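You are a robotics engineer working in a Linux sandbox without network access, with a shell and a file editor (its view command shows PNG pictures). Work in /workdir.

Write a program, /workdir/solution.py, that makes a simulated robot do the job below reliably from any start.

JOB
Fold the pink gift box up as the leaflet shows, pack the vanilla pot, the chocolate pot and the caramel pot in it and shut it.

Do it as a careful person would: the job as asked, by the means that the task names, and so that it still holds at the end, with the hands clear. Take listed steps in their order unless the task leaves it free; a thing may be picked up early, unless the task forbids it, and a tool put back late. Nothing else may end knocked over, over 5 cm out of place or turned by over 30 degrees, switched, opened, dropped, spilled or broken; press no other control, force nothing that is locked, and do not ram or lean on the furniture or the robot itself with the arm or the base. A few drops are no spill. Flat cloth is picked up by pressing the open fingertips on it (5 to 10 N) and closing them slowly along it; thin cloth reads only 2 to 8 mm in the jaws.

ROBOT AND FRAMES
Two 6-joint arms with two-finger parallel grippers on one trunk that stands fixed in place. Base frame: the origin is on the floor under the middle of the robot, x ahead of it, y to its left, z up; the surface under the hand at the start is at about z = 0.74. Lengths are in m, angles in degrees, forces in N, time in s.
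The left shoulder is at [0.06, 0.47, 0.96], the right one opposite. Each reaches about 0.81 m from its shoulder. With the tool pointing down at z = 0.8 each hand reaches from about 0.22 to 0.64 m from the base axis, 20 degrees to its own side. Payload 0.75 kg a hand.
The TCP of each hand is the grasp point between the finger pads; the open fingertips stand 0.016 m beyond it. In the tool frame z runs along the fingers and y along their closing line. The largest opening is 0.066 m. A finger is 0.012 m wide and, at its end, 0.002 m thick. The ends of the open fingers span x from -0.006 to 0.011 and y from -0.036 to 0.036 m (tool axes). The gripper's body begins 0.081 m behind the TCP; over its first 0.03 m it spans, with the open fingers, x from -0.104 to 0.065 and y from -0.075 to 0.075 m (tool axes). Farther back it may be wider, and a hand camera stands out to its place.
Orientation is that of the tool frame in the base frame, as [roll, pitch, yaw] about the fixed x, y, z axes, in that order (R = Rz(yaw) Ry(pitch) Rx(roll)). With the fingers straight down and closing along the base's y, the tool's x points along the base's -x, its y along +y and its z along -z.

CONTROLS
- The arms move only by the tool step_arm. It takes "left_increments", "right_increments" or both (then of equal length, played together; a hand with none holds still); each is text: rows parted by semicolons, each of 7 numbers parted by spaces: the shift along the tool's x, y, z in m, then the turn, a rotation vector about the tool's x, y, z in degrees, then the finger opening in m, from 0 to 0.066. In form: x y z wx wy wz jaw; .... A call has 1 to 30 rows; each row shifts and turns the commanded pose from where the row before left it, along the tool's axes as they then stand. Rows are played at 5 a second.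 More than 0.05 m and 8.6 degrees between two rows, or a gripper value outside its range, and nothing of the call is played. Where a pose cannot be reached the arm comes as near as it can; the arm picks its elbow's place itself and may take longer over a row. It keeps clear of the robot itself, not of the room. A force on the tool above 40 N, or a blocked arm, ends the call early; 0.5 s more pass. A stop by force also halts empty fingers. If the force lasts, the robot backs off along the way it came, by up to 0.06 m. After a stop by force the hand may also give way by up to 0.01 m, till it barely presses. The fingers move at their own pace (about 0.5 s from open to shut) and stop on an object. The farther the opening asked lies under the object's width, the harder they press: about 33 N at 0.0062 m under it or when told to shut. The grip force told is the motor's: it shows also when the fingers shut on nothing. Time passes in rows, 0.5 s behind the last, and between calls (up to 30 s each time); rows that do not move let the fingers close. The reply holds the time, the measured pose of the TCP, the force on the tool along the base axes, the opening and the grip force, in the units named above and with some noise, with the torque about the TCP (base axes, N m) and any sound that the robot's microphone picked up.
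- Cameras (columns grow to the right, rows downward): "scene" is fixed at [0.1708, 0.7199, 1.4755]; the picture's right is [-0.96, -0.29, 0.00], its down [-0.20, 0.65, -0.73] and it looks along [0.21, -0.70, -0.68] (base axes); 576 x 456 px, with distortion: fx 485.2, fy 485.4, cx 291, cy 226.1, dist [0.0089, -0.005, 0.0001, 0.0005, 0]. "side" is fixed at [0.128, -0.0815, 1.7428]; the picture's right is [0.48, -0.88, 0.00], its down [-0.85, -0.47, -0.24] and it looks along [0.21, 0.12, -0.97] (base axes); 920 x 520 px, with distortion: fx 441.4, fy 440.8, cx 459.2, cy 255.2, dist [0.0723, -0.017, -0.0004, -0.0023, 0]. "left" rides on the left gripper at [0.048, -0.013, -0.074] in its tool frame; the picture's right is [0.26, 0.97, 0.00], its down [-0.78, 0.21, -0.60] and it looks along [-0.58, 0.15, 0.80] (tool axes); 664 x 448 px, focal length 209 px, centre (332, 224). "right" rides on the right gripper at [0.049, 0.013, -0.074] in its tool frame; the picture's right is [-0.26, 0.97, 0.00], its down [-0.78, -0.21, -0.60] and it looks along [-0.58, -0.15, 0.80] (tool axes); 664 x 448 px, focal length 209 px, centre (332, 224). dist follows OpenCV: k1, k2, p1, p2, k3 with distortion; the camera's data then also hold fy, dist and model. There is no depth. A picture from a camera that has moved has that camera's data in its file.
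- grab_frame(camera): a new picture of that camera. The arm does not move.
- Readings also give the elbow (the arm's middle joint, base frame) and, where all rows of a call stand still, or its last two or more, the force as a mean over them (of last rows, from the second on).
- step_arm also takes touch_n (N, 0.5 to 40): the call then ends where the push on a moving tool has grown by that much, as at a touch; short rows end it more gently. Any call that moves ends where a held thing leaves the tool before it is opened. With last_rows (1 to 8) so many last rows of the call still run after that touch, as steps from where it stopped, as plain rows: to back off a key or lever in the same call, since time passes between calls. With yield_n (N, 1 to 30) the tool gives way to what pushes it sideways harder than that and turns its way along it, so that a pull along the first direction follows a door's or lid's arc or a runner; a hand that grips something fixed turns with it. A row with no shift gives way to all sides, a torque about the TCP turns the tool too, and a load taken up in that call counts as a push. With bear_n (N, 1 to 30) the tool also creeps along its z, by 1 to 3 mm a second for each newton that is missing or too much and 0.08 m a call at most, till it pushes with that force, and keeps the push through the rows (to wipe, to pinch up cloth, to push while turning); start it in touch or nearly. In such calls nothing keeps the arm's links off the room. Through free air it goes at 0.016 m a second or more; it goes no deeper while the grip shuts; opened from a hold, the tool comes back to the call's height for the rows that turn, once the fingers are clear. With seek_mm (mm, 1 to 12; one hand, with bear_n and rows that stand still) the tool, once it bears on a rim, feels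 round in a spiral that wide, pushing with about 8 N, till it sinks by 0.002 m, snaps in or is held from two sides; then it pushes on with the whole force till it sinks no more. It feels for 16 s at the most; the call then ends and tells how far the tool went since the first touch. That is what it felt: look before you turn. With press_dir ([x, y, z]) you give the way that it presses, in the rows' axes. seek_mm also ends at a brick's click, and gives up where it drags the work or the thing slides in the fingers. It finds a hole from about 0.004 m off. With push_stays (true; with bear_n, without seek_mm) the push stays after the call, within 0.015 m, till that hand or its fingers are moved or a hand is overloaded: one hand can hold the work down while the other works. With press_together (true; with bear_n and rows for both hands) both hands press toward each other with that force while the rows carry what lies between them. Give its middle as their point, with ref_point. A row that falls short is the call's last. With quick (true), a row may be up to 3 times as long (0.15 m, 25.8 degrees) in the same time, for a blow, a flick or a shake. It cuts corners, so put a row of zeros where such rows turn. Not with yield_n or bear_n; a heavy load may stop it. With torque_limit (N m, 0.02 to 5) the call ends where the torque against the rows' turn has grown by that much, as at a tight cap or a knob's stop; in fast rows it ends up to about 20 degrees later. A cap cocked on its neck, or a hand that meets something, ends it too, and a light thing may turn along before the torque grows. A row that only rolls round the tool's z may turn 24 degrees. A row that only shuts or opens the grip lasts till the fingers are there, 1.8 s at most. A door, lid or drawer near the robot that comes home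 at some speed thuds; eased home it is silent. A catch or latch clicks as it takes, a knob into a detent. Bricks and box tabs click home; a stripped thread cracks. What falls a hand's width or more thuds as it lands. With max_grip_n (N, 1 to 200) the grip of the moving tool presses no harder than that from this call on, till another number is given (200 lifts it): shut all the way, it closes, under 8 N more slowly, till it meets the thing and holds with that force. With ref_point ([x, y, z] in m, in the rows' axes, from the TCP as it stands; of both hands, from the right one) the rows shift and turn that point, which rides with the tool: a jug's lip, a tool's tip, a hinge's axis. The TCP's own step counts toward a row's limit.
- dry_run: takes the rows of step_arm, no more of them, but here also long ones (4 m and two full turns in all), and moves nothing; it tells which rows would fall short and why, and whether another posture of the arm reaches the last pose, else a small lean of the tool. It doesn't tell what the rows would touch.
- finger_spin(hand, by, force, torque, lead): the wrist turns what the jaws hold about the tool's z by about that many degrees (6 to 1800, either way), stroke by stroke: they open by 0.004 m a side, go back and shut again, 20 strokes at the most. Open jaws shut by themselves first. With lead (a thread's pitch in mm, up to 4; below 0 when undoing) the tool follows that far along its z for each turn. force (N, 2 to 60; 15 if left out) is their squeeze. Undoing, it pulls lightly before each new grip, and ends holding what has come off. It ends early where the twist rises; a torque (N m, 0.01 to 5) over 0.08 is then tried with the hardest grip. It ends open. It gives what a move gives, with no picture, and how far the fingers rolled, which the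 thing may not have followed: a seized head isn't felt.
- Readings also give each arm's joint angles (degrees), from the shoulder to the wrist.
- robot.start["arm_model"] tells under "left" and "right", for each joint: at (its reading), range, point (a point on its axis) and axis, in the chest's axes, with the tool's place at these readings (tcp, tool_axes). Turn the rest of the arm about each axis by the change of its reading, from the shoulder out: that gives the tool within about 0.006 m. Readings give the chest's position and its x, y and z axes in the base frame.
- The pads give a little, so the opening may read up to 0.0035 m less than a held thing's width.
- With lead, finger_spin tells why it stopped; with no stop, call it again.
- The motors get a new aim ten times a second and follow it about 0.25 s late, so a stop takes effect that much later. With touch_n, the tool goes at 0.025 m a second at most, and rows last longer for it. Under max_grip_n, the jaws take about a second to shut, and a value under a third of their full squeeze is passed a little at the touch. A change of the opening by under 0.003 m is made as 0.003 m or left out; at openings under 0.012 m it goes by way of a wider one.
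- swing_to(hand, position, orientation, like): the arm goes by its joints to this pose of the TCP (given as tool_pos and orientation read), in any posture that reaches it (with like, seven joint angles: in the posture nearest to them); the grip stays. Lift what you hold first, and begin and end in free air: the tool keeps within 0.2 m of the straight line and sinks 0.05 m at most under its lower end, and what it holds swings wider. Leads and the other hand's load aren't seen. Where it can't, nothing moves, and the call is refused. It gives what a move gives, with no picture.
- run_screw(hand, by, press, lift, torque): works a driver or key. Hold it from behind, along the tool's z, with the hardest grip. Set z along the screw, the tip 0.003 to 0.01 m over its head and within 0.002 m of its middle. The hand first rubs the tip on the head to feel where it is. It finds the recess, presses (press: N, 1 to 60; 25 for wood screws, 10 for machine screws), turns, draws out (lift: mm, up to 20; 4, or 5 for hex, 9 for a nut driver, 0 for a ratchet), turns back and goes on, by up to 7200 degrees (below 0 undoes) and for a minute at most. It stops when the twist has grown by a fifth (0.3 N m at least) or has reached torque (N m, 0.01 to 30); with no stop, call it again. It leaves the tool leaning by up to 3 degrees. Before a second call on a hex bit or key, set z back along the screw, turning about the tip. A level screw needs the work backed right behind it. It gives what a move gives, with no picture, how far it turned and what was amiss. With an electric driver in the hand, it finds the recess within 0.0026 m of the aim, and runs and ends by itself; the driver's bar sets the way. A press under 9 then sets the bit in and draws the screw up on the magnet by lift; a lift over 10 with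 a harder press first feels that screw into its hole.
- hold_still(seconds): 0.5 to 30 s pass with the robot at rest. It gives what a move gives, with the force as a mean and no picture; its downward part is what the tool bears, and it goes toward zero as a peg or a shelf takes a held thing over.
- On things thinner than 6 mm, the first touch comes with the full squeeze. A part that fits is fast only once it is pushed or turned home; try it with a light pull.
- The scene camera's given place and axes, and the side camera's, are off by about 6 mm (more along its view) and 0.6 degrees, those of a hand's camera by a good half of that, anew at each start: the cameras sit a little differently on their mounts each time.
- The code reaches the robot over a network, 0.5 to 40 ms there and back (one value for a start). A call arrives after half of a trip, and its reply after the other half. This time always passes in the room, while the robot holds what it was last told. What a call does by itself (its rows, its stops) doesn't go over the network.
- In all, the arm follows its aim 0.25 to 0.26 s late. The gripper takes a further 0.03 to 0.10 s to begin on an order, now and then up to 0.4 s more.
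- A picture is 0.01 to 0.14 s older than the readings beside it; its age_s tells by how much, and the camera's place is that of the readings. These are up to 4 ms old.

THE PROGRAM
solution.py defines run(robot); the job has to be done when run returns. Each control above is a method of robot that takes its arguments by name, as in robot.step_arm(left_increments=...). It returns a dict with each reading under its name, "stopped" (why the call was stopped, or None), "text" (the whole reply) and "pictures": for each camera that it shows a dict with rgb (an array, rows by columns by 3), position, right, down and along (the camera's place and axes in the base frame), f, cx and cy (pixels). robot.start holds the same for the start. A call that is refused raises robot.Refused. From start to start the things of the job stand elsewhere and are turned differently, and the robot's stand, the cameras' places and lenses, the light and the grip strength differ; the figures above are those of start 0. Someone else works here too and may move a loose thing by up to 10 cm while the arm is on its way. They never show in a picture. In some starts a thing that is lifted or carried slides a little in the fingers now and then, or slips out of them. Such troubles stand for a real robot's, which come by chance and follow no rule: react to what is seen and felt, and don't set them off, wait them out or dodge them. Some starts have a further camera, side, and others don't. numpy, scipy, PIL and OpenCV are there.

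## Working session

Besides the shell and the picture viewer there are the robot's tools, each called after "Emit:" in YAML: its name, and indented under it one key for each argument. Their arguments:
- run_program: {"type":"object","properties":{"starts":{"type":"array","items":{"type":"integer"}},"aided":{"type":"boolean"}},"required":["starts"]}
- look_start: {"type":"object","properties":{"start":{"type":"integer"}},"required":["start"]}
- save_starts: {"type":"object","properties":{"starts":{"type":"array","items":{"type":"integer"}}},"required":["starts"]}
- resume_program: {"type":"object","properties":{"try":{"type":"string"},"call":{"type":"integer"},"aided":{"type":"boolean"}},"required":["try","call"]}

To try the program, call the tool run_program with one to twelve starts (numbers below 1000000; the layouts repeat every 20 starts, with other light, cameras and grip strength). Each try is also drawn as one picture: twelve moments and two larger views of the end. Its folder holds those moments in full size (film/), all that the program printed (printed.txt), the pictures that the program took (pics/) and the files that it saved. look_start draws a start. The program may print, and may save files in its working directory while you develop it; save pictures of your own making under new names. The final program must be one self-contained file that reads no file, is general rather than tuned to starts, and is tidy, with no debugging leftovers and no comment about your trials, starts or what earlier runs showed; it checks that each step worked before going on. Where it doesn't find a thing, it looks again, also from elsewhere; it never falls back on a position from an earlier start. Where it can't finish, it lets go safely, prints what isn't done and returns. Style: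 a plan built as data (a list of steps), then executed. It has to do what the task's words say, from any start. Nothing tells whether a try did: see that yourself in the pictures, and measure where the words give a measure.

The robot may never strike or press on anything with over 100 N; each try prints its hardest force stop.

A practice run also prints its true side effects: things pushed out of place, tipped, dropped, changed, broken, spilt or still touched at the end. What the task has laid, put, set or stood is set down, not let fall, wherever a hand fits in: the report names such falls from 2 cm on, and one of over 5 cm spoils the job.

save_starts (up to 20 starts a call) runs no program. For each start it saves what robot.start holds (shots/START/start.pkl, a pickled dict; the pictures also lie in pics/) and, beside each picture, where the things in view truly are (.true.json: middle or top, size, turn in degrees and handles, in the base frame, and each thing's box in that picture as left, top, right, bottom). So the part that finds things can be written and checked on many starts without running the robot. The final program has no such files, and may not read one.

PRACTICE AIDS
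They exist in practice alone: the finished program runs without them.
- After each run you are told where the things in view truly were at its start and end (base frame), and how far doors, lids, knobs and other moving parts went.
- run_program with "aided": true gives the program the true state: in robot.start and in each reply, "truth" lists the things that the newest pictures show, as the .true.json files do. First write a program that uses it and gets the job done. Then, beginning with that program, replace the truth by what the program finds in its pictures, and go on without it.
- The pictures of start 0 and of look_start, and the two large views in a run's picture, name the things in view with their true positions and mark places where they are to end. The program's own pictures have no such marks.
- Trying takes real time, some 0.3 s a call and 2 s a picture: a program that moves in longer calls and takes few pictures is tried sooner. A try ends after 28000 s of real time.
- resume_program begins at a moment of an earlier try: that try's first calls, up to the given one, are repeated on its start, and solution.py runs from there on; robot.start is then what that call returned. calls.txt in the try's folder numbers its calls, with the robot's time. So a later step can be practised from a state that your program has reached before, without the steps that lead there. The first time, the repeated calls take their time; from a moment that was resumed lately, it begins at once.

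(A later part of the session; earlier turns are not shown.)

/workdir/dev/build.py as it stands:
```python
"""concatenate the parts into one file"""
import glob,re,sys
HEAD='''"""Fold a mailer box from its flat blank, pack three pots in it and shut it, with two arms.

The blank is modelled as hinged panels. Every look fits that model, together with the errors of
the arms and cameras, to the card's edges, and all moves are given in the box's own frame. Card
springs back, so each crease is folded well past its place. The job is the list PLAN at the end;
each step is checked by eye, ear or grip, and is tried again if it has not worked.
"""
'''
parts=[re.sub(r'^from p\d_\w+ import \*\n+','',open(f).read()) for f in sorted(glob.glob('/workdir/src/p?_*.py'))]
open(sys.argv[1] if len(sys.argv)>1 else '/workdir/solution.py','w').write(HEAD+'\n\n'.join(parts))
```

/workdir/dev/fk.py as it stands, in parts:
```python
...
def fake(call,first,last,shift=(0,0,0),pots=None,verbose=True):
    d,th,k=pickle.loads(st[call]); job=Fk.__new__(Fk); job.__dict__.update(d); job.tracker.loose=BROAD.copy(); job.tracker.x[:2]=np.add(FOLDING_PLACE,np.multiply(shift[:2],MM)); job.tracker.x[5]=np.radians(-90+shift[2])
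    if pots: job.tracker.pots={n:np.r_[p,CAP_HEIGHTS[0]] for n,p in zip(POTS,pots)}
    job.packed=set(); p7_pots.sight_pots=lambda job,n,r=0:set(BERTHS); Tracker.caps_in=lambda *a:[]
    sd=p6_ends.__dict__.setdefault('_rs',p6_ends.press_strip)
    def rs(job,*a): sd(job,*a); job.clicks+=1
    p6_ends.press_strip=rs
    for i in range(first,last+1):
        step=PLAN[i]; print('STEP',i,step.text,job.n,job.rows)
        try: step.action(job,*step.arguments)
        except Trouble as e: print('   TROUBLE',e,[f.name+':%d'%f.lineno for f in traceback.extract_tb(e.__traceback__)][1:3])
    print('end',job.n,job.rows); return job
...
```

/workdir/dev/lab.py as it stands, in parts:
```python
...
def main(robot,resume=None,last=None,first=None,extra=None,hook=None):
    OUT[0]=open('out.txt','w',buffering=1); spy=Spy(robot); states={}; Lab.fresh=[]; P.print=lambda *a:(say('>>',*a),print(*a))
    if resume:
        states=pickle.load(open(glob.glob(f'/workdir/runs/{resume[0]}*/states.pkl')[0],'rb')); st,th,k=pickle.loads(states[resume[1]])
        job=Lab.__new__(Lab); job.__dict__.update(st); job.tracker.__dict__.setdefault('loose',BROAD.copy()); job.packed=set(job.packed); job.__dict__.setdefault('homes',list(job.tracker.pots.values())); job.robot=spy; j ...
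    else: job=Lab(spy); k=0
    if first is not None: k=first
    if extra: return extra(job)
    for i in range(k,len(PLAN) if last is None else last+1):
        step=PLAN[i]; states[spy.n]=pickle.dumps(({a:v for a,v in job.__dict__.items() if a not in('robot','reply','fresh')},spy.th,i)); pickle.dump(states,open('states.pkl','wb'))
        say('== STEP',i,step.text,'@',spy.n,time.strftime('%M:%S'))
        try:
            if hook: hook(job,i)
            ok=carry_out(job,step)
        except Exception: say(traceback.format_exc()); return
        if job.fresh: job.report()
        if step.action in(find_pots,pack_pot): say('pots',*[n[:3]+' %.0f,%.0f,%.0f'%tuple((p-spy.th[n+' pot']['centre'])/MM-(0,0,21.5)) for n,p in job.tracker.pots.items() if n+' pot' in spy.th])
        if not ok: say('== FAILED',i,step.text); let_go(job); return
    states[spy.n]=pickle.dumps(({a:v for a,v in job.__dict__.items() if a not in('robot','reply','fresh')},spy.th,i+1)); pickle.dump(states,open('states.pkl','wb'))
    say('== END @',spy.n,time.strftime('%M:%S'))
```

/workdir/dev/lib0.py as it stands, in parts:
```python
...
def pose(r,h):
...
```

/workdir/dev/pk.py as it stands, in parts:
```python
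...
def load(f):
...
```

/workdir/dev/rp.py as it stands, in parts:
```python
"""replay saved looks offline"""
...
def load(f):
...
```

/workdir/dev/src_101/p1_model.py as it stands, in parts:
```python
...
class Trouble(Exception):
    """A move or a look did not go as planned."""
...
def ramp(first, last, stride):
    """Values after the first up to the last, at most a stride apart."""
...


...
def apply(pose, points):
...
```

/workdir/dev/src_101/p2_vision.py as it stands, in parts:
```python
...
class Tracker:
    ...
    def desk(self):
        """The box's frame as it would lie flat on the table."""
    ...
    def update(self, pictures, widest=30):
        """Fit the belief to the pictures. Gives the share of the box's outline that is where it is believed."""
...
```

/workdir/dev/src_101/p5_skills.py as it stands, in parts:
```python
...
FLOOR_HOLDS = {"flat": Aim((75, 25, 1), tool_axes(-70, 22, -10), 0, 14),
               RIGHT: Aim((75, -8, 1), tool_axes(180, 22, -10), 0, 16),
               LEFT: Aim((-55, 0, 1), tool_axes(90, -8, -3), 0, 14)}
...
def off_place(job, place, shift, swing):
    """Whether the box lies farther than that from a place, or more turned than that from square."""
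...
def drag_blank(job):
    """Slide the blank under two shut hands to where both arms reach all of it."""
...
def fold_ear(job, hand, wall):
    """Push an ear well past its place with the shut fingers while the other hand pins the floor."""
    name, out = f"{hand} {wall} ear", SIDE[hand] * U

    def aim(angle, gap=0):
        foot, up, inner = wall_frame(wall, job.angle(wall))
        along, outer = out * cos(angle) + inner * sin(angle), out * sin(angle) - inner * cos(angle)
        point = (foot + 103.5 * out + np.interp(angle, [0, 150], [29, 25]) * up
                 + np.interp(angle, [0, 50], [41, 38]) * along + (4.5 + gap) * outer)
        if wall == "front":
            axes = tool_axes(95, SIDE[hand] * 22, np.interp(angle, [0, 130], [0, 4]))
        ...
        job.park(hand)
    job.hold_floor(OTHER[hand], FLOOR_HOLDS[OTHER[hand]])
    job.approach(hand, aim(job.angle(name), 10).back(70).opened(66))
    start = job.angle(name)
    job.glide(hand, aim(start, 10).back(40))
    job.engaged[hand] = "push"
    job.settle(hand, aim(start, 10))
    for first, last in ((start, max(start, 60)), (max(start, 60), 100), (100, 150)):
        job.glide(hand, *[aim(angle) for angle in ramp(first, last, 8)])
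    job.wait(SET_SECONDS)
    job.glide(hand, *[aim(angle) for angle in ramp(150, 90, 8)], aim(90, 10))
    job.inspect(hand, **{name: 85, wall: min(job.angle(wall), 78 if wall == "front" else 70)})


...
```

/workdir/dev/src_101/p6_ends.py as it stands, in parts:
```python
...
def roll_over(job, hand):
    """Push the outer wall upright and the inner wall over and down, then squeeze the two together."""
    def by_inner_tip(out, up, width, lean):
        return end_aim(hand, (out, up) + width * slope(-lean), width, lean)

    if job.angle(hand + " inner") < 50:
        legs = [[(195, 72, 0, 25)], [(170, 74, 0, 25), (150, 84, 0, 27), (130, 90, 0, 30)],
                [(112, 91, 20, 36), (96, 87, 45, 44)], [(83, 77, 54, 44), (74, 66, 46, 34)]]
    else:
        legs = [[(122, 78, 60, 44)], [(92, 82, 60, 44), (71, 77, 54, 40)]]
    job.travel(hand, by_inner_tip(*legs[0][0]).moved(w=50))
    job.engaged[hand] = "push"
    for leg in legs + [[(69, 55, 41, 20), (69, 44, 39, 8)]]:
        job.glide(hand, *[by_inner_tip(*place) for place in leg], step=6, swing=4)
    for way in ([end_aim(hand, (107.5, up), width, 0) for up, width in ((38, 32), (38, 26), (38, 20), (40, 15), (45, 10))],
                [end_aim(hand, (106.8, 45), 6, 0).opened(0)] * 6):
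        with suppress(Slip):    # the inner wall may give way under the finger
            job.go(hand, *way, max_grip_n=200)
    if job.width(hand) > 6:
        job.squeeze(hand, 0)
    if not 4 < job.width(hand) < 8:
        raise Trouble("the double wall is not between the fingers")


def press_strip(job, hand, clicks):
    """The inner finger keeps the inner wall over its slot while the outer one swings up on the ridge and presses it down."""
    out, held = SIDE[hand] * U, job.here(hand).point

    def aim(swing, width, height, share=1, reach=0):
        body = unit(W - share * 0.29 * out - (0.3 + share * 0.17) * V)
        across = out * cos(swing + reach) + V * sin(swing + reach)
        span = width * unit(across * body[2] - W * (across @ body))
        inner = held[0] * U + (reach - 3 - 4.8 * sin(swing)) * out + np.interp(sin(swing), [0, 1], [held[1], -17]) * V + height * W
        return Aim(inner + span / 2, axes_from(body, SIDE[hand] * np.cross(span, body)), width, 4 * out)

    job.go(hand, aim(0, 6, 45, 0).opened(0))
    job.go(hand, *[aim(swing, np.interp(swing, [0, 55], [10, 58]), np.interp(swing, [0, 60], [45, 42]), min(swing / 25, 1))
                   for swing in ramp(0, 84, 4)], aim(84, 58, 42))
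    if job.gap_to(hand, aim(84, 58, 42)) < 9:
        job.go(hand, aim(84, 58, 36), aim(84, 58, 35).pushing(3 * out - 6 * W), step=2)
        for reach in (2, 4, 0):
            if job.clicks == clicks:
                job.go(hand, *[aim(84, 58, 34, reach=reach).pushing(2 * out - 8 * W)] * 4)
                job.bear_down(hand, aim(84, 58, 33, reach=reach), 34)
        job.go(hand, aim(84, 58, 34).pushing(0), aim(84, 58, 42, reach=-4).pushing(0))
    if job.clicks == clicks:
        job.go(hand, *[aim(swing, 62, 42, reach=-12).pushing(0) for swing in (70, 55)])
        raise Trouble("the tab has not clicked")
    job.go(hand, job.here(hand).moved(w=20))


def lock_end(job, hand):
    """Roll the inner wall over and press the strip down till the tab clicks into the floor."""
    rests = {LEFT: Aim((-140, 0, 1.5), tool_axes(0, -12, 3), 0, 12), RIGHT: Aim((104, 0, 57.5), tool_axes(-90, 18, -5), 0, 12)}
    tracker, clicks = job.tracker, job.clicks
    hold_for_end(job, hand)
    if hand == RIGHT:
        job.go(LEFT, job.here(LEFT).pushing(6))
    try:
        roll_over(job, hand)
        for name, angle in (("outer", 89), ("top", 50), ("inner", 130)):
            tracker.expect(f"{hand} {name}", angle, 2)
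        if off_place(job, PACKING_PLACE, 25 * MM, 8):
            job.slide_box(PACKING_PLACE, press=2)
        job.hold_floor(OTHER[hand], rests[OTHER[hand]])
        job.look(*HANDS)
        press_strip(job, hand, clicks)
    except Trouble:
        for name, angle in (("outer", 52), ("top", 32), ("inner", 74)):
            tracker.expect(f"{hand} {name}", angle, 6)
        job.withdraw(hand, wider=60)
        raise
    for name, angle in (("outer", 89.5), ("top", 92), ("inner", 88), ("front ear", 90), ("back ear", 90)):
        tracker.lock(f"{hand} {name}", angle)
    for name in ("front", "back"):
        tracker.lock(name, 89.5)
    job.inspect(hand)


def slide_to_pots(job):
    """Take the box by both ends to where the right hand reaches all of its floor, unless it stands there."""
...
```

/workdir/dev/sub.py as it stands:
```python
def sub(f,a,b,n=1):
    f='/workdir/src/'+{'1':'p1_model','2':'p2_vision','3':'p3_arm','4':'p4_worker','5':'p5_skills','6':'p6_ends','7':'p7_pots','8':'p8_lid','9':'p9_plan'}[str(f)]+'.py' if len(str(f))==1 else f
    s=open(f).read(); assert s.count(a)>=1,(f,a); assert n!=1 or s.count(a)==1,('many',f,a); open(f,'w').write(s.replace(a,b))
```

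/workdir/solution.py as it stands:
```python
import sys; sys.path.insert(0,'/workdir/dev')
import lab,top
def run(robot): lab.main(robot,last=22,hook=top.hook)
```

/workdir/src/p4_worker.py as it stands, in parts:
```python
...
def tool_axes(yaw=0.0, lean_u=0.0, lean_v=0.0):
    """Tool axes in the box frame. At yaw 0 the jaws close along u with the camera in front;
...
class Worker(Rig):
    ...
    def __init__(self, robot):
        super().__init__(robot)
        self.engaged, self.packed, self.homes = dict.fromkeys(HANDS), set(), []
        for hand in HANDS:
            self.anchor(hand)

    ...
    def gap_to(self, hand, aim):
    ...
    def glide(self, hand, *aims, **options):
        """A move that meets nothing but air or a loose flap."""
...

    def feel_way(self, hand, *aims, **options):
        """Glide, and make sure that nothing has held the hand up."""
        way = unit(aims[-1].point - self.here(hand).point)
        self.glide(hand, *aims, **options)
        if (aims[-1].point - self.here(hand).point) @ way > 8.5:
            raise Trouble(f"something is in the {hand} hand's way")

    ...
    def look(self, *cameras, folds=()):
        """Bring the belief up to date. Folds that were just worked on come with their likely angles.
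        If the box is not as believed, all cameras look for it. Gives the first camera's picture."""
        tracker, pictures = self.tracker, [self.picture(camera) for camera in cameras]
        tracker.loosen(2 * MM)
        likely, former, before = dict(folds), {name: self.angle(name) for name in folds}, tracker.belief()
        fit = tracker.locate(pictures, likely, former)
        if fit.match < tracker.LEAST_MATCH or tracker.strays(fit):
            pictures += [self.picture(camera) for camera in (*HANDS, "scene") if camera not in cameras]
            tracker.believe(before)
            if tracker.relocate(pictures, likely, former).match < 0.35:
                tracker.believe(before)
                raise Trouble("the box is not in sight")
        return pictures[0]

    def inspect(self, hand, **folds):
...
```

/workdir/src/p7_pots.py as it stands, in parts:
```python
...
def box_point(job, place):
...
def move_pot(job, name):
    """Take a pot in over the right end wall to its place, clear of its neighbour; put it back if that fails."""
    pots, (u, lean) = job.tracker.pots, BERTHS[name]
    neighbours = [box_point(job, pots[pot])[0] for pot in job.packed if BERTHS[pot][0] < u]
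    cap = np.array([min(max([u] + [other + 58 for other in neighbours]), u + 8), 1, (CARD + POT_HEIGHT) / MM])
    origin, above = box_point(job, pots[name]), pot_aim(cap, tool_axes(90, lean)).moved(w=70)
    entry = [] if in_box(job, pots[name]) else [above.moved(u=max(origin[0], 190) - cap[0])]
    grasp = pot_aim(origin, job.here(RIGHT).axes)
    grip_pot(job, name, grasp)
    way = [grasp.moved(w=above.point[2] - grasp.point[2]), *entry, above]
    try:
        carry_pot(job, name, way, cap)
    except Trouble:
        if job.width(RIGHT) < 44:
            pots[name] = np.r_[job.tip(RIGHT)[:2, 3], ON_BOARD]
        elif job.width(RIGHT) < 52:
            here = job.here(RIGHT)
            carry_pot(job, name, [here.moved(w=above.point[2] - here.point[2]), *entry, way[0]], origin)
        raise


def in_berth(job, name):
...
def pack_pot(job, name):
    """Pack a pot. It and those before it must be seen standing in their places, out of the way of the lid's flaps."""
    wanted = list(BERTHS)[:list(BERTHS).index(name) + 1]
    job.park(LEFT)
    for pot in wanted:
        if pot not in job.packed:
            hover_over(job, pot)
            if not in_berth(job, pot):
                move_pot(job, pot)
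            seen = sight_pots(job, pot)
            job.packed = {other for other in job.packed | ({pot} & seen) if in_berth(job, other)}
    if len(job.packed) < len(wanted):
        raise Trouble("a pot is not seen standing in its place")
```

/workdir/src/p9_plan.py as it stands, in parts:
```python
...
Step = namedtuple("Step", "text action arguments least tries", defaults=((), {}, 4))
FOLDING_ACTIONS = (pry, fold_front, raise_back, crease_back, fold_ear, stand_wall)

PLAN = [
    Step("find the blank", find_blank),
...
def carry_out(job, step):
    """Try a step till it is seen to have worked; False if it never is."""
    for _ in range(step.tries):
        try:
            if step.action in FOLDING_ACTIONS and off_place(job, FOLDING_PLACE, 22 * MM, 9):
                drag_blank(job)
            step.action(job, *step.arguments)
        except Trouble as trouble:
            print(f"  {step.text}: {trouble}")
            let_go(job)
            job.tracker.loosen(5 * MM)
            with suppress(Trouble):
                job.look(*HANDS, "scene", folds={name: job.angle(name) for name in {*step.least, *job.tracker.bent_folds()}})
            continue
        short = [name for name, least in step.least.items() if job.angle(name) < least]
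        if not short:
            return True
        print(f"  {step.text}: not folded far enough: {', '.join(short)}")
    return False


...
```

```bash
cd /workdir && python3 - <<'EOF'
import sys; sys.path.insert(0,'dev')
from sub import sub
sub(5,"RIGHT: Aim((75, -8, 1), tool_axes(180, 22, -10), 0, 16),","RIGHT: Aim((75, -16, 1), tool_axes(180, 22, -10), 0, 16),")
sub(5,'''    """Push an ear well past its place with the shut fingers while the other hand pins the floor."""''',
'''    """Push an ear well past its place with the shut fingers while the other hand pins the floor.
    The right one also props the front wall, which would else lean in till its ear digs into the end flap."""''')
sub(5,'''        job.glide(hand, *[aim(angle) for angle in ramp(first, last, 8)])
''','''        job.feel_way(hand, *[aim(angle) for angle in ramp(first, last, 8)], lag=16)
''')
sub(4,'''    def feel_way(self, hand, *aims, **options):
        """Glide, and make sure that nothing has held the hand up."""''','''    def feel_way(self, hand, *aims, lag=8.5, **options):
        """Glide, and make sure that nothing has held the hand up by more than that (mm)."""''')
sub(4,"@ way > 8.5:","@ way > lag:")
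sub(6,"((38, 32), (38, 26), (38, 20), (40, 15), (45, 10))","((38, 32), (38, 26), (40, 20), (42, 15), (42, 10))")
sub(6,"(106.8, 45)","(106.8, 42)")
sub(6,"aim(0, 6, 45, 0)","aim(0, 6, 42, 0)")
sub(6,"np.interp(swing, [0, 60], [45, 42])","np.interp(swing, [0, 60], [42, 40.5])")
sub(6,'''4)], aim(84, 58, 42))
    if job.gap_to(hand, aim(84, 58, 42)) < 9:''','''4)], aim(84, 58, 40.5))
    if job.gap_to(hand, aim(84, 58, 40.5)) < 9:''')
sub(6,"tool_axes(0, -12, 3), 0, 12), RIGHT: Aim((104, 0, 57.5), tool_axes(-90, 18, -5), 0, 12)}","tool_axes(0, -12, 3), 0, 15), RIGHT: Aim((104, 0, 57.5), tool_axes(-90, 18, -5), 0, 16)}")
# packed pots ride with the box
sub(4,"dict.fromkeys(HANDS), set(), []","dict.fromkeys(HANDS), {}, []")
sub(4,'''                raise Trouble("the box is not in sight")
        return pictures[0]''','''                raise Trouble("the box is not in sight")
        tracker.pots.update({name: apply(tracker.desk(), place * MM) for name, place in self.packed.items()})
        return pictures[0]''')
sub(7,'''            job.packed = {other for other in job.packed | ({pot} & seen) if in_berth(job, other)}''',
'''            job.packed = {other: box_point(job, job.tracker.pots[other])
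                          for other in {*job.packed} | ({pot} & seen) if in_berth(job, other)}''')
sub(7,"neighbours = [box_point(job, pots[pot])[0] for pot in job.packed if BERTHS[pot][0] < u]","neighbours = [place[0] for pot, place in job.packed.items() if BERTHS[pot][0] < u]")
sub(9,'''                drag_blank(job)
''','''                drag_blank(job)
            if step.action in PACKING_ACTIONS and off_place(job, PACKING_PLACE, 30 * MM, 10):
                slide_to_pots(job)
''')
sub(9,'''fold_ear, stand_wall)
''','''fold_ear, stand_wall)
PACKING_ACTIONS = (pack_pot, fold_wings)
''')
sub('/workdir/dev/lab.py',"job.packed=set(job.packed);","job.packed={n:box_point(job,job.tracker.pots[n]) for n in job.packed};")
sub('/workdir/dev/lab.py',"    if resume:\n","""    if isinstance(resume,list):
        def gap(r): return norm(pickle.loads(pickle.load(open(glob.glob(f'/workdir/runs/{r[0]}*/states.pkl')[0],'rb'))[r[1]])[0]['arms']['left'].pose[:3,3]-robot.start['left_tool_pos'])
        resume=min(resume,key=gap)
    if resume:
""")
sub('/workdir/dev/fk.py',"job.packed=set();","job.packed={};")
EOF
grep "STEP 10" runs/105_start{59,63,64}/out.txt; cd dev; python3 fk.py 8 22 2>&1 | grep -v "^STEP" | head -30
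```

```text
runs/105_start59/out.txt:== STEP 10 fold in the left back ear @ 128 19:43
runs/105_start63/out.txt:== STEP 10 fold in the left back ear @ 159 21:40
runs/105_start64/out.txt:== STEP 10 fold in the left back ear @ 129 19:40
   raise_back:156 2 l gap=4
   crease_back:180 9 r gap=-4 hands/base 10
   crease_back:180 30 hands/base 10
   crease_back:184 8 l gap=-3
   fold_ear:209 9 r gap=-4 hands/base 10
   fold_ear:209 30 hands/base 10
   stand_wall:233 9 l gap=-0
   stand_wall:233 46 l gap=-125 hands/base -125
   stand_wall:236 4 hands/base -125
   stand_wall:237 6 hands/base -125
   stand_wall:238 48 hands/base -125
   lock_end:140 8 l gap=1
   TROUBLE the tab has not clicked ['lock_end:142', 'rs:48']
   raise_end:57 9 l gap=-1
   lock_end:140 9 r gap=-10
   TROUBLE the tab has not clicked ['lock_end:142', 'rs:48']
   hover_over:217 9 r gap=-1
end 260 1675
```

```bash
cd /workdir; ls; ls dev src; wc -l src/*.py; cd dev && timeout 550 python3 fk.py 2 27 2>&1 | tail -40
```

```text
dev
pics
runs
shots
solution.py
src
start0
dev:
__pycache__
an1.py
an2.py
an3.py
an4.py
an5.py
box0.py
build.py
built.py
built_095.py
c1_model.py
c2_vision.py
c3_arm.py
cam.py
caprect.pkl
capres.pkl
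caps1.py
caps2.py
caps3.py
caps4.py
caps5.py
caps5.txt
capset.pkl
dbg.py
ed1.py
ed2.py
ed3.py
fb.py
fb2.py
fing.py
fk.py
fk2.py
flat.png
kin.py
lab.py
last.sh
lib0.py
lib1.py
lk.py
m_scene.png
mkcaps.py
mont.py
off.py
ov.py
pk.py
pm.py
r1.py
r2.py
r3.py
r4.py
r5.py
reach1.py
rp.py
rt.py
s2.py
s3.py
show.py
sk.py
sm.sh
src_096
src_098
src_101
st.sh
stub.py
sub.py
t.png
t1.py
t2.png
t2.py
t3.py
t4.py
t5.py
t6.py
t7.py
t8.py
test1.py
top.py
tp.py
tp2.py
tp3.py
tp4.py
tp5.py
v1.py

src:
__pycache__
p1_model.py
p2_vision.py
p3_arm.py
p4_worker.py
p5_skills.py
p6_ends.py
p7_pots.py
p8_lid.py
p9_plan.py
   279 src/p1_model.py
   434 src/p2_vision.py
   192 src/p3_arm.py
   240 src/p4_worker.py
   247 src/p5_skills.py
   165 src/p6_ends.py
   306 src/p7_pots.py
   160 src/p8_lid.py
    79 src/p9_plan.py
  2102 total
STEP 9 raise the back wall 84 661
   crease_back:180 9 r gap=-4 hands/base 10
   crease_back:180 30 hands/base 10
   crease_back:184 8 l gap=-8
STEP 10 fold in the left back ear 98 785
STEP 11 fold in the left front ear 114 878
STEP 12 fold in the right back ear 127 927
   fold_ear:209 9 r gap=-4 hands/base 10
   fold_ear:209 30 hands/base 10
STEP 13 fold in the right front ear 145 1039
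STEP 14 stand the front wall upright 158 1089
   stand_wall:233 9 l gap=-0
   stand_wall:233 45 hands/base 11
   stand_wall:236 4 hands/base 11
   stand_wall:237 6 hands/base 11
   stand_wall:247 7 l gap=1
STEP 15 raise the right end wall 171 1188
STEP 16 lock the right end wall 191 1312
   lock_end:140 8 l gap=1
   TROUBLE the tab has not clicked ['lock_end:142', 'rs:48']
STEP 17 raise the left end wall 230 1569
   raise_end:57 9 l gap=-1
STEP 18 lock the left end wall 248 1663
   lock_end:140 9 r gap=-10
   TROUBLE the tab has not clicked ['lock_end:142', 'rs:48']
STEP 19 slide the box to the pots 286 1908
STEP 20 pack the vanilla pot 286 1908
   hover_over:217 9 r gap=-1
STEP 21 pack the chocolate pot 302 2019
STEP 22 pack the caramel pot 316 2089
STEP 23 fold the lid's wings 330 2162
STEP 24 fold the tuck flap 348 2269
   fold_tuck:62 6 l gap=2
STEP 25 put the wings inside the end walls 360 2356
STEP 26 put the tuck flap inside the front wall 374 2425
   enter_tuck:130 7 l gap=1
   enter_tuck:137 7 r gap=-7
STEP 27 press the lid shut 392 2504
   press_lid:154 7 r gap=-3
end 401 2559
```

```bash
cd /workdir; python3 dev/build.py; cp -r src dev/src_106; python3 -c "import solution; print(len(solution.PLAN) if hasattr(solution,'PLAN') else 'ok')"; wc solution.py; head -30 solution.py
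```

```text
28
  2101  12631 102465 solution.py
"""Fold a mailer box from its flat blank, pack three pots in it and shut it, with two arms.

The blank is modelled as hinged panels. Every look fits that model, together with the errors of
the arms and cameras, to the card's edges, and all moves are given in the box's own frame. Card
springs back, so each crease is folded well past its place. The job is the list PLAN at the end;
each step is checked by eye, ear or grip, and is tried again if it has not worked.
"""
from collections import namedtuple
from contextlib import suppress

import cv2
import numpy as np
from scipy.signal import fftconvolve
from scipy.spatial import ConvexHull
from scipy.spatial.transform import Rotation

MM = 0.001
HANDS = LEFT, RIGHT = "left", "right"
SIDE, OTHER = {LEFT: -1, RIGHT: 1}, {LEFT: RIGHT, RIGHT: LEFT}
TABLE_Z = 0.74
U, V, W = np.eye(3)
inv, norm = np.linalg.inv, np.linalg.norm


class Trouble(Exception):
    """A move or a look did not go as planned."""


class Slip(Trouble):
    """What was between the fingers has left them."""
```

Emit:
run_program:
  starts: [67,68,69,70,71,72,73,74,75,76,77,78]

```text
start 67: the program ran to its end; ended at 1443 s after 529 calls; force stops 1, the hardest at 44 N; side effects: none; picture: runs/106_start67/film.png
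truly, at the start (base frame, m): pink gift box middle [0.346, 0.188, 0.741], turned -103.0 degrees; vanilla pot middle [0.355, -0.174, 0.771], turned -106.0 degrees; pink gift box inside top [0.35, 0.187, 0.742], turned -103.0 degrees; chocolate pot middle [0.445, -0.18, 0.771], turned -94.0 degrees; caramel pot middle [0.535, -0.186, 0.771], turned -82.0 degrees; pink gift box right outer wall middle [0.317, 0.057, 0.741], turned to -0.0 degrees (shut 90.0, open 0.0); pink gift box right front ear middle [0.243, 0.082, 0.741], turned to -0.0 degrees (shut 90.0, open 0.0); pink gift box right wall top middle [0.31, 0.027, 0.741], turned to -0.0 degrees (shut 90.0, open 0.0); pink gift box front wall middle [0.269, 0.205, 0.741], turned to 0.0 degrees (shut 90.0, open 0.0); pink gift box right back ear middle [0.394, 0.048, 0.741], turned to 0.0 degrees (shut 90.0, open 0.0); pink gift box back wall middle [0.423, 0.17, 0.741], turned to -0.0 degrees (shut 90.0, open 0.0); pink gift box right inner wall middle [0.303, -0.002, 0.741], turned to -0.0 degrees (shut 90.0, open 0.0); pot board middle [0.445, -0.18, 0.745], turned -94.0 degrees; pink gift box right lid wing middle [0.474, 0.037, 0.741], turned to 0.0 degrees (shut 90.0, open 0.0); pink gift box lid middle [0.499, 0.153, 0.741], turned to -0.0 degrees (shut 90.0, open 0.0); pink gift box left outer wall middle [0.376, 0.318, 0.741], turned to -0.0 degrees (shut 90.0, open 0.0)
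truly, at the end (base frame, m): pink gift box middle [0.324, 0.071, 0.741], turned -90.0 degrees; vanilla pot middle [0.322, 0.128, 0.763], turned -103.0 degrees; pink gift box inside top [0.328, 0.071, 0.742], turned -90.0 degrees; chocolate pot middle [0.323, 0.07, 0.763], turned -91.0 degrees; caramel pot middle [0.324, 0.012, 0.763], turned -79.0 degrees; pink gift box right wall top middle [0.325, -0.032, 0.797], turned to 94.5 degrees (shut 90.0, open 0.0); pink gift box right outer wall middle [0.325, -0.035, 0.769], turned to 89.5 degrees (shut 90.0, open 0.0); pink gift box right lid wing middle [0.324, -0.027, 0.774], turned to 88.9 degrees (shut 90.0, open 0.0); pink gift box right front ear middle [0.296, -0.033, 0.768], turned to 89.4 degrees (shut 90.0, open 0.0); pink gift box right inner wall middle [0.325, -0.03, 0.769], turned to 84.7 degrees (shut 90.0, open 0.0); pink gift box right back ear middle [0.353, -0.032, 0.767], turned to 89.5 degrees (shut 90.0, open 0.0); pot board middle [0.445, -0.18, 0.745], turned -94.0 degrees; pink gift box left wall top middle [0.323, 0.175, 0.797], turned to 90.8 degrees (shut 90.0, open 0.0); pink gift box left outer wall middle [0.323, 0.177, 0.769], turned to 89.5 degrees (shut 90.0, open 0.0); pink gift box lid middle [0.324, 0.071, 0.795], turned to 91.0 degrees (shut 90.0, open 0.0); pink gift box left front ear middle [0.294, 0.175, 0.768], turned to 89.4 degrees (shut 90.0, open 0.0)
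truly, parts that move: pink gift box right outer wall turns from 90 (shut) to 0 (open) degrees: -0 at the start, -0.2 to 90.5 on the way, 89.5 at the end; pink gift box right front ear turns from 90 (shut) to 0 (open) degrees: -0 at the start, -22.5 to 154.2 on the way, 89.4 at the end; pink gift box right wall top turns from 90 (shut) to 0 (open) degrees: -0 at the start, -1.1 to 96.6 on the way, 94.5 at the end; pink gift box front wall turns from 90 (shut) to 0 (open) degrees: 0 at the start, 0 to 147.3 on the way, 89.1 at the end; pink gift box right back ear turns from 90 (shut) to 0 (open) degrees: 0 at the start, -1.2 to 144.5 on the way, 89.5 at the end; pink gift box back wall turns from 90 (shut) to 0 (open) degrees: -0 at the start, -0.2 to 145.3 on the way, 91.4 at the end; pink gift box right inner wall turns from 90 (shut) to 0 (open) degrees: -0 at the start, -0.1 to 139.7 on the way, 84.7 at the end; pink gift box right lid wing turns from 90 (shut) to 0 (open) degrees: 0 at the start, -0.7 to 115.2 on the way, 88.9 at the end
Done: find the blank
Done: find the pots
Done: slide the blank between the hands
  start the front wall: the flap has slipped out of the nip
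  start the front wall: stopped in row 1 (left hand): the force on the tool passed its limit at 44 N (the readings are from after the stop); the commanded pose is now the measured one
Done: start the front wall
Done: raise the front wall
Done: start the left wing
Done: start the left end
Done: start the right end
  lift the back wall: the box is not in sight
Done: lift the back wall
Done: raise the back wall
Done: fold in the left back ear
Done: fold in the left front ear
Done: fold in the right back ear
Done: fold in the right front ear
Done: stand the front wall upright
Done: raise the right end wall
Done: lock the right end wall
Done: raise the left end wall
Done: lock the left end wall
Done: slide the box to the pots
Done: pack the vanilla pot
Done: pack the chocolate pot
Done: pack the caramel pot
Done: fold the lid's wings
Done: fold the tuck flap
Done: put the wings inside the end walls
Done: put the tuck flap inside the front wall
Done: press the lid shut

start 68: the program ran to its end; ended at 1075 s after 466 calls; force stops 0; side effects: none; picture: runs/106_start68/film.png
truly, at the start (base frame, m): pink gift box middle [0.313, 0.146, 0.741], turned -102.0 degrees; vanilla pot middle [0.302, -0.168, 0.771], turned -112.0 degrees; pink gift box inside top [0.316, 0.145, 0.742], turned -102.0 degrees; chocolate pot middle [0.391, -0.183, 0.771], turned -100.0 degrees; caramel pot middle [0.48, -0.198, 0.771], turned -88.0 degrees; pink gift box back wall middle [0.39, 0.13, 0.741], turned to -0.0 degrees (shut 90.0, open 0.0); pink gift box lid middle [0.466, 0.114, 0.741], turned to -0.0 degrees (shut 90.0, open 0.0); pink gift box left back ear middle [0.414, 0.253, 0.741], turned to 0.0 degrees (shut 90.0, open 0.0); pink gift box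 left outer wall middle [0.34, 0.277, 0.741], turned to -0.0 degrees (shut 90.0, open 0.0); pink gift box left lid wing middle [0.491, 0.23, 0.741], turned to 0.0 degrees (shut 90.0, open 0.0); pink gift box front wall middle [0.235, 0.162, 0.741], turned to 0.0 degrees (shut 90.0, open 0.0); pink gift box left wall top middle [0.346, 0.307, 0.741], turned to -0.0 degrees (shut 90.0, open 0.0); pink gift box right back ear middle [0.363, 0.007, 0.741], turned to 0.0 degrees (shut 90.0, open 0.0); pink gift box tuck flap middle [0.539, 0.099, 0.741], turned to -0.0 degrees (shut 90.0, open 0.0); pink gift box left front ear middle [0.262, 0.285, 0.741], turned to -0.0 degrees (shut 90.0, open 0.0); pink gift box right lid wing middle [0.443, -0.002, 0.741], turned to 0.0 degrees (shut 90.0, open 0.0)
truly, at the end (base frame, m): pink gift box middle [0.332, 0.068, 0.741], turned -92.0 degrees; vanilla pot middle [0.336, 0.127, 0.763], turned -110.0 degrees; pink gift box inside top [0.336, 0.068, 0.742], turned -92.0 degrees; chocolate pot middle [0.332, 0.069, 0.763], turned -97.0 degrees; caramel pot middle [0.331, 0.008, 0.763], turned -86.0 degrees; pink gift box right wall top middle [0.327, -0.036, 0.797], turned to 94.2 degrees (shut 90.0, open 0.0); pink gift box right outer wall middle [0.327, -0.038, 0.769], turned to 89.5 degrees (shut 90.0, open 0.0); pink gift box right lid wing middle [0.327, -0.03, 0.774], turned to 88.9 degrees (shut 90.0, open 0.0); pink gift box right front ear middle [0.298, -0.035, 0.768], turned to 89.4 degrees (shut 90.0, open 0.0); pink gift box right inner wall middle [0.327, -0.033, 0.769], turned to 85.1 degrees (shut 90.0, open 0.0); pot board middle [0.391, -0.183, 0.745], turned -100.0 degrees; pink gift box right back ear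 middle [0.356, -0.037, 0.767], turned to 89.5 degrees (shut 90.0, open 0.0); pink gift box left wall top middle [0.336, 0.171, 0.797], turned to 88.0 degrees (shut 90.0, open 0.0); pink gift box lid middle [0.332, 0.068, 0.795], turned to 91.0 degrees (shut 90.0, open 0.0); pink gift box left outer wall middle [0.336, 0.174, 0.769], turned to 89.5 degrees (shut 90.0, open 0.0); pink gift box left front ear middle [0.307, 0.172, 0.768], turned to 89.4 degrees (shut 90.0, open 0.0)
truly, parts that move: pink gift box back wall turns from 90 (shut) to 0 (open) degrees: -0 at the start, -0.1 to 143.7 on the way, 91.3 at the end; pink gift box lid turns from 90 (shut) to 0 (open) degrees: -0 at the start, -67.5 to 91 on the way, 91 at the end; pink gift box left back ear turns from 90 (shut) to 0 (open) degrees: 0 at the start, -6.6 to 143.9 on the way, 89.5 at the end; pink gift box left outer wall turns from 90 (shut) to 0 (open) degrees: -0 at the start, -0.2 to 90.5 on the way, 89.5 at the end; pink gift box left lid wing turns from 90 (shut) to 0 (open) degrees: 0 at the start, 0 to 115 on the way, 88.9 at the end; pink gift box front wall turns from 90 (shut) to 0 (open) degrees: 0 at the start, 0 to 149 on the way, 89.1 at the end; pink gift box left wall top turns from 90 (shut) to 0 (open) degrees: -0 at the start, -2.2 to 89.5 on the way, 88 at the end; pink gift box right back ear turns from 90 (shut) to 0 (open) degrees: 0 at the start, -1.3 to 150.1 on the way, 89.5 at the end
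Done: find the blank
Done: find the pots
Done: slide the blank between the hands
  start the front wall: the flap has slipped out of the nip
Done: start the front wall
Done: raise the front wall
Done: start the left wing
Done: start the left end
Done: start the right end
Done: lift the back wall
Done: raise the back wall
Done: fold in the left back ear
Done: fold in the left front ear
Done: fold in the right back ear
Done: fold in the right front ear
Done: stand the front wall upright
Done: raise the right end wall
Done: lock the right end wall
Done: raise the left end wall
Done: lock the left end wall
Done: slide the box to the pots
Done: pack the vanilla pot
Done: pack the chocolate pot
Done: pack the caramel pot
Done: fold the lid's wings
Done: fold the tuck flap
Done: put the wings inside the end walls
Done: put the tuck flap inside the front wall
Done: press the lid shut

start 69: the program ran to its end; ended at 1094 s after 475 calls; force stops 0; side effects: none; picture: runs/106_start69/film.png
truly, at the start (base frame, m): pink gift box middle [0.357, 0.144, 0.741], turned -98.0 degrees; vanilla pot middle [0.311, -0.142, 0.771], turned -118.0 degrees; pink gift box inside top [0.361, 0.143, 0.742], turned -98.0 degrees; chocolate pot middle [0.397, -0.166, 0.771], turned -106.0 degrees; caramel pot middle [0.484, -0.19, 0.771], turned -94.0 degrees; pot board middle [0.397, -0.166, 0.745], turned -106.0 degrees; pink gift box right inner wall middle [0.328, -0.048, 0.741], turned to -0.0 degrees (shut 90.0, open 0.0); pink gift box right wall top middle [0.332, -0.019, 0.741], turned to -0.0 degrees (shut 90.0, open 0.0); pink gift box right back ear middle [0.415, 0.008, 0.741], turned to 0.0 degrees (shut 90.0, open 0.0); pink gift box right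 outer wall middle [0.337, 0.011, 0.741], turned to -0.0 degrees (shut 90.0, open 0.0); pink gift box right lid wing middle [0.496, 0.004, 0.741], turned to 0.0 degrees (shut 90.0, open 0.0); pink gift box right front ear middle [0.262, 0.031, 0.741], turned to -0.0 degrees (shut 90.0, open 0.0); pink gift box front wall middle [0.279, 0.156, 0.741], turned to 0.0 degrees (shut 90.0, open 0.0); pink gift box left front ear middle [0.299, 0.28, 0.741], turned to -0.0 degrees (shut 90.0, open 0.0); pink gift box back wall middle [0.435, 0.132, 0.741], turned to -0.0 degrees (shut 90.0, open 0.0); pink gift box lid middle [0.512, 0.121, 0.741], turned to -0.0 degrees (shut 90.0, open 0.0)
truly, at the end (base frame, m): pink gift box middle [0.334, 0.07, 0.741], turned -88.0 degrees; vanilla pot middle [0.335, 0.13, 0.763], turned -116.0 degrees; pink gift box inside top [0.338, 0.07, 0.742], turned -88.0 degrees; chocolate pot middle [0.336, 0.074, 0.763], turned -97.0 degrees; caramel pot middle [0.338, 0.015, 0.763], turned -95.0 degrees; pink gift box right wall top middle [0.337, -0.034, 0.797], turned to 94.3 degrees (shut 90.0, open 0.0); pink gift box right outer wall middle [0.337, -0.036, 0.769], turned to 89.5 degrees (shut 90.0, open 0.0); pink gift box right lid wing middle [0.336, -0.028, 0.774], turned to 88.9 degrees (shut 90.0, open 0.0); pink gift box right front ear middle [0.308, -0.034, 0.768], turned to 89.5 degrees (shut 90.0, open 0.0); pink gift box right inner wall middle [0.337, -0.031, 0.769], turned to 85.0 degrees (shut 90.0, open 0.0); pot board middle [0.397, -0.166, 0.745], turned -106.0 degrees; pink gift box right back ear middle [0.365, -0.033, 0.767], turned to 89.5 degrees (shut 90.0, open 0.0); pink gift box left wall top middle [0.33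, 0.174, 0.797], turned to 94.6 degrees (shut 90.0, open 0.0); pink gift box lid middle [0.333, 0.07, 0.795], turned to 91.0 degrees (shut 90.0, open 0.0); pink gift box left outer wall middle [0.33, 0.176, 0.769], turned to 89.5 degrees (shut 90.0, open 0.0); pink gift box left front ear middle [0.301, 0.173, 0.768], turned to 89.4 degrees (shut 90.0, open 0.0)
truly, parts that move: pink gift box right inner wall turns from 90 (shut) to 0 (open) degrees: -0 at the start, -0 to 133.1 on the way, 85 at the end; pink gift box right wall top turns from 90 (shut) to 0 (open) degrees: -0 at the start, -1.4 to 96.5 on the way, 94.3 at the end; pink gift box right back ear turns from 90 (shut) to 0 (open) degrees: 0 at the start, -1.3 to 148.5 on the way, 89.5 at the end; pink gift box right outer wall turns from 90 (shut) to 0 (open) degrees: -0 at the start, -0.2 to 90.5 on the way, 89.5 at the end; pink gift box right lid wing turns from 90 (shut) to 0 (open) degrees: 0 at the start, -1.6 to 114.9 on the way, 88.9 at the end; pink gift box right front ear turns from 90 (shut) to 0 (open) degrees: -0 at the start, -27.7 to 151.9 on the way, 89.5 at the end; pink gift box front wall turns from 90 (shut) to 0 (open) degrees: 0 at the start, 0 to 150.2 on the way, 89.1 at the end; pink gift box left front ear turns from 90 (shut) to 0 (open) degrees: -0 at the start, -27.7 to 145.3 on the way, 89.4 at the end
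Done: find the blank
Done: find the pots
Done: slide the blank between the hands
  start the front wall: the flap has slipped out of the nip
Done: start the front wall
Done: raise the front wall
Done: start the left wing
Done: start the left end
Done: start the right end
Done: lift the back wall
Done: raise the back wall
Done: fold in the left back ear
Done: fold in the left front ear
Done: fold in the right back ear
Done: fold in the right front ear
Done: stand the front wall upright
Done: raise the right end wall
Done: lock the right end wall
Done: raise the left end wall
Done: lock the left end wall
Done: slide the box to the pots
Done: pack the vanilla pot
  pack the chocolate pot: stopped in row 6 (right hand): the held thing left the tool; the commanded pose is now the measured one
Done: pack the chocolate pot
Done: pack the caramel pot
Done: fold the lid's wings
Done: fold the tuck flap
Done: put the wings inside the end walls
Done: put the tuck flap inside the front wall
Done: press the lid shut

start 70: the program ran to its end; ended at 1126 s after 497 calls; force stops 0; side effects: none; picture: runs/106_start70/film.png
truly, at the start (base frame, m): pink gift box middle [0.313, 0.194, 0.741], turned -77.0 degrees; vanilla pot middle [0.329, -0.191, 0.771], turned -95.0 degrees; pink gift box inside top [0.317, 0.195, 0.742], turned -77.0 degrees; chocolate pot middle [0.418, -0.18, 0.771], turned -83.0 degrees; caramel pot middle [0.507, -0.17, 0.771], turned -71.0 degrees; pink gift box right outer wall middle [0.344, 0.064, 0.741], turned to -0.0 degrees (shut 90.0, open 0.0); pink gift box right back ear middle [0.417, 0.089, 0.741], turned to 0.0 degrees (shut 90.0, open 0.0); pink gift box right wall top middle [0.351, 0.034, 0.741], turned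 to -0.0 degrees (shut 90.0, open 0.0); pink gift box right front ear middle [0.266, 0.054, 0.741], turned to -0.0 degrees (shut 90.0, open 0.0); pink gift box back wall middle [0.39, 0.212, 0.741], turned to -0.0 degrees (shut 90.0, open 0.0); pink gift box front wall middle [0.236, 0.176, 0.741], turned to 0.0 degrees (shut 90.0, open 0.0); pink gift box right inner wall middle [0.357, 0.005, 0.741], turned to -0.0 degrees (shut 90.0, open 0.0); pink gift box right lid wing middle [0.494, 0.115, 0.741], turned to 0.0 degrees (shut 90.0, open 0.0); pink gift box lid middle [0.466, 0.23, 0.741], turned to -0.0 degrees (shut 90.0, open 0.0); pink gift box left outer wall middle [0.283, 0.325, 0.741], turned to -0.0 degrees (shut 90.0, open 0.0); pink gift box left back ear middle [0.36, 0.334, 0.741], turned to 0.0 degrees (shut 90.0, open 0.0)
truly, at the end (base frame, m): pink gift box middle [0.335, 0.066, 0.741], turned -93.0 degrees; vanilla pot middle [0.338, 0.125, 0.763], turned -93.0 degrees; pink gift box inside top [0.339, 0.066, 0.742], turned -93.0 degrees; chocolate pot middle [0.337, 0.066, 0.763], turned -81.0 degrees; caramel pot middle [0.333, 0.008, 0.763], turned -69.0 degrees; pink gift box right wall top middle [0.33, -0.037, 0.797], turned to 93.6 degrees (shut 90.0, open 0.0); pink gift box right outer wall middle [0.33, -0.04, 0.769], turned to 89.5 degrees (shut 90.0, open 0.0); pink gift box right lid wing middle [0.33, -0.032, 0.774], turned to 88.9 degrees (shut 90.0, open 0.0); pink gift box right inner wall middle [0.331, -0.035, 0.769], turned to 85.7 degrees (shut 90.0, open 0.0); pink gift box right front ear middle [0.301, -0.036, 0.768], turned to 89.4 degrees (shut 90.0, open 0.0); pot board middle [0.418, -0.18, 0.745], turned -83.0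 degrees; pink gift box left wall top middle [0.34, 0.17, 0.797], turned to 94.7 degrees (shut 90.0, open 0.0); pink gift box lid middle [0.335, 0.066, 0.795], turned to 91.2 degrees (shut 90.0, open 0.0); pink gift box left outer wall middle [0.34, 0.172, 0.769], turned to 89.5 degrees (shut 90.0, open 0.0); pink gift box left front ear middle [0.311, 0.171, 0.768], turned to 89.4 degrees (shut 90.0, open 0.0); pink gift box left lid wing middle [0.339, 0.164, 0.774], turned to 88.9 degrees (shut 90.0, open 0.0)
truly, parts that move: pink gift box right outer wall turns from 90 (shut) to 0 (open) degrees: -0 at the start, -0.5 to 90.5 on the way, 89.5 at the end; pink gift box right back ear turns from 90 (shut) to 0 (open) degrees: 0 at the start, -1.2 to 146.4 on the way, 89.4 at the end; pink gift box right wall top turns from 90 (shut) to 0 (open) degrees: -0 at the start, -1.5 to 97.7 on the way, 93.6 at the end; pink gift box right front ear turns from 90 (shut) to 0 (open) degrees: -0 at the start, -25.2 to 151.8 on the way, 89.4 at the end; pink gift box back wall turns from 90 (shut) to 0 (open) degrees: -0 at the start, -0 to 144.5 on the way, 91.1 at the end; pink gift box front wall turns from 90 (shut) to 0 (open) degrees: 0 at the start, 0 to 148.3 on the way, 89.2 at the end; pink gift box right inner wall turns from 90 (shut) to 0 (open) degrees: -0 at the start, -0.1 to 136.2 on the way, 85.7 at the end; pink gift box right lid wing turns from 90 (shut) to 0 (open) degrees: 0 at the start, 0 to 114.3 on the way, 88.9 at the end
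Done: find the blank
Done: find the pots
Done: slide the blank between the hands
  start the front wall: the flap has slipped out of the nip
  start the front wall: the flap has slipped out of the nip
Done: start the front wall
Done: raise the front wall
Done: start the left wing
Done: start the left end
Done: start the right end
Done: lift the back wall
Done: raise the back wall
Done: fold in the left back ear
Done: fold in the left front ear
Done: fold in the right back ear
Done: fold in the right front ear
Done: stand the front wall upright
Done: raise the right end wall
Done: lock the right end wall
Done: raise the left end wall
Done: lock the left end wall
Done: slide the box to the pots
Done: pack the vanilla pot
Done: pack the chocolate pot
Done: pack the caramel pot
Done: fold the lid's wings
Done: fold the tuck flap
Done: put the wings inside the end walls
Done: put the tuck flap inside the front wall
Done: press the lid shut

start 71: the program ran to its end; ended at 1003 s after 453 calls; force stops 0; side effects: none; picture: runs/106_start71/film.png
truly, at the start (base frame, m): pink gift box middle [0.304, 0.18, 0.741], turned -110.0 degrees; vanilla pot middle [0.298, -0.179, 0.771], turned -100.0 degrees; pink gift box inside top [0.308, 0.179, 0.742], turned -110.0 degrees; chocolate pot middle [0.388, -0.176, 0.771], turned -88.0 degrees; caramel pot middle [0.478, -0.173, 0.771], turned -76.0 degrees; pink gift box right outer wall middle [0.258, 0.055, 0.741], turned to -0.0 degrees (shut 90.0, open 0.0); pink gift box right wall top middle [0.248, 0.026, 0.741], turned to -0.0 degrees (shut 90.0, open 0.0); pink gift box right front ear middle [0.188, 0.089, 0.741], turned to -0.0 degrees (shut 90.0, open 0.0); pink gift box right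 back ear middle [0.334, 0.036, 0.741], turned to 0.0 degrees (shut 90.0, open 0.0); pink gift box right inner wall middle [0.238, -0.002, 0.741], turned to -0.0 degrees (shut 90.0, open 0.0); pink gift box front wall middle [0.23, 0.207, 0.741], turned to 0.0 degrees (shut 90.0, open 0.0); pink gift box back wall middle [0.378, 0.153, 0.741], turned to -0.0 degrees (shut 90.0, open 0.0); pot board middle [0.388, -0.176, 0.745], turned -88.0 degrees; pink gift box right lid wing middle [0.412, 0.015, 0.741], turned to 0.0 degrees (shut 90.0, open 0.0); pink gift box lid middle [0.451, 0.127, 0.741], turned to -0.0 degrees (shut 90.0, open 0.0); pink gift box left outer wall middle [0.35, 0.306, 0.741], turned to -0.0 degrees (shut 90.0, open 0.0)
truly, at the end (base frame, m): pink gift box middle [0.338, 0.068, 0.741], turned -86.0 degrees; vanilla pot middle [0.335, 0.124, 0.763], turned -95.0 degrees; pink gift box inside top [0.342, 0.068, 0.742], turned -86.0 degrees; chocolate pot middle [0.339, 0.066, 0.763], turned -83.0 degrees; caramel pot middle [0.342, 0.007, 0.763], turned -65.0 degrees; pink gift box right wall top middle [0.345, -0.036, 0.797], turned to 93.9 degrees (shut 90.0, open 0.0); pot board middle [0.388, -0.176, 0.745], turned -88.0 degrees; pink gift box right front ear middle [0.316, -0.038, 0.768], turned to 89.4 degrees (shut 90.0, open 0.0); pink gift box right outer wall middle [0.346, -0.038, 0.769], turned to 89.5 degrees (shut 90.0, open 0.0); pink gift box right lid wing middle [0.345, -0.03, 0.774], turned to 88.9 degrees (shut 90.0, open 0.0); pink gift box right inner wall middle [0.345, -0.033, 0.769], turned to 85.3 degrees (shut 90.0, open 0.0); pink gift box right back ear middle [0.374, -0.034, 0.767], turned to 89.5 degrees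 (shut 90.0, open 0.0); pink gift box left wall top middle [0.33, 0.171, 0.797], turned to 94.7 degrees (shut 90.0, open 0.0); pink gift box lid middle [0.338, 0.068, 0.795], turned to 91.2 degrees (shut 90.0, open 0.0); pink gift box left outer wall middle [0.33, 0.173, 0.769], turned to 89.5 degrees (shut 90.0, open 0.0); pink gift box left lid wing middle [0.33, 0.165, 0.774], turned to 88.9 degrees (shut 90.0, open 0.0)
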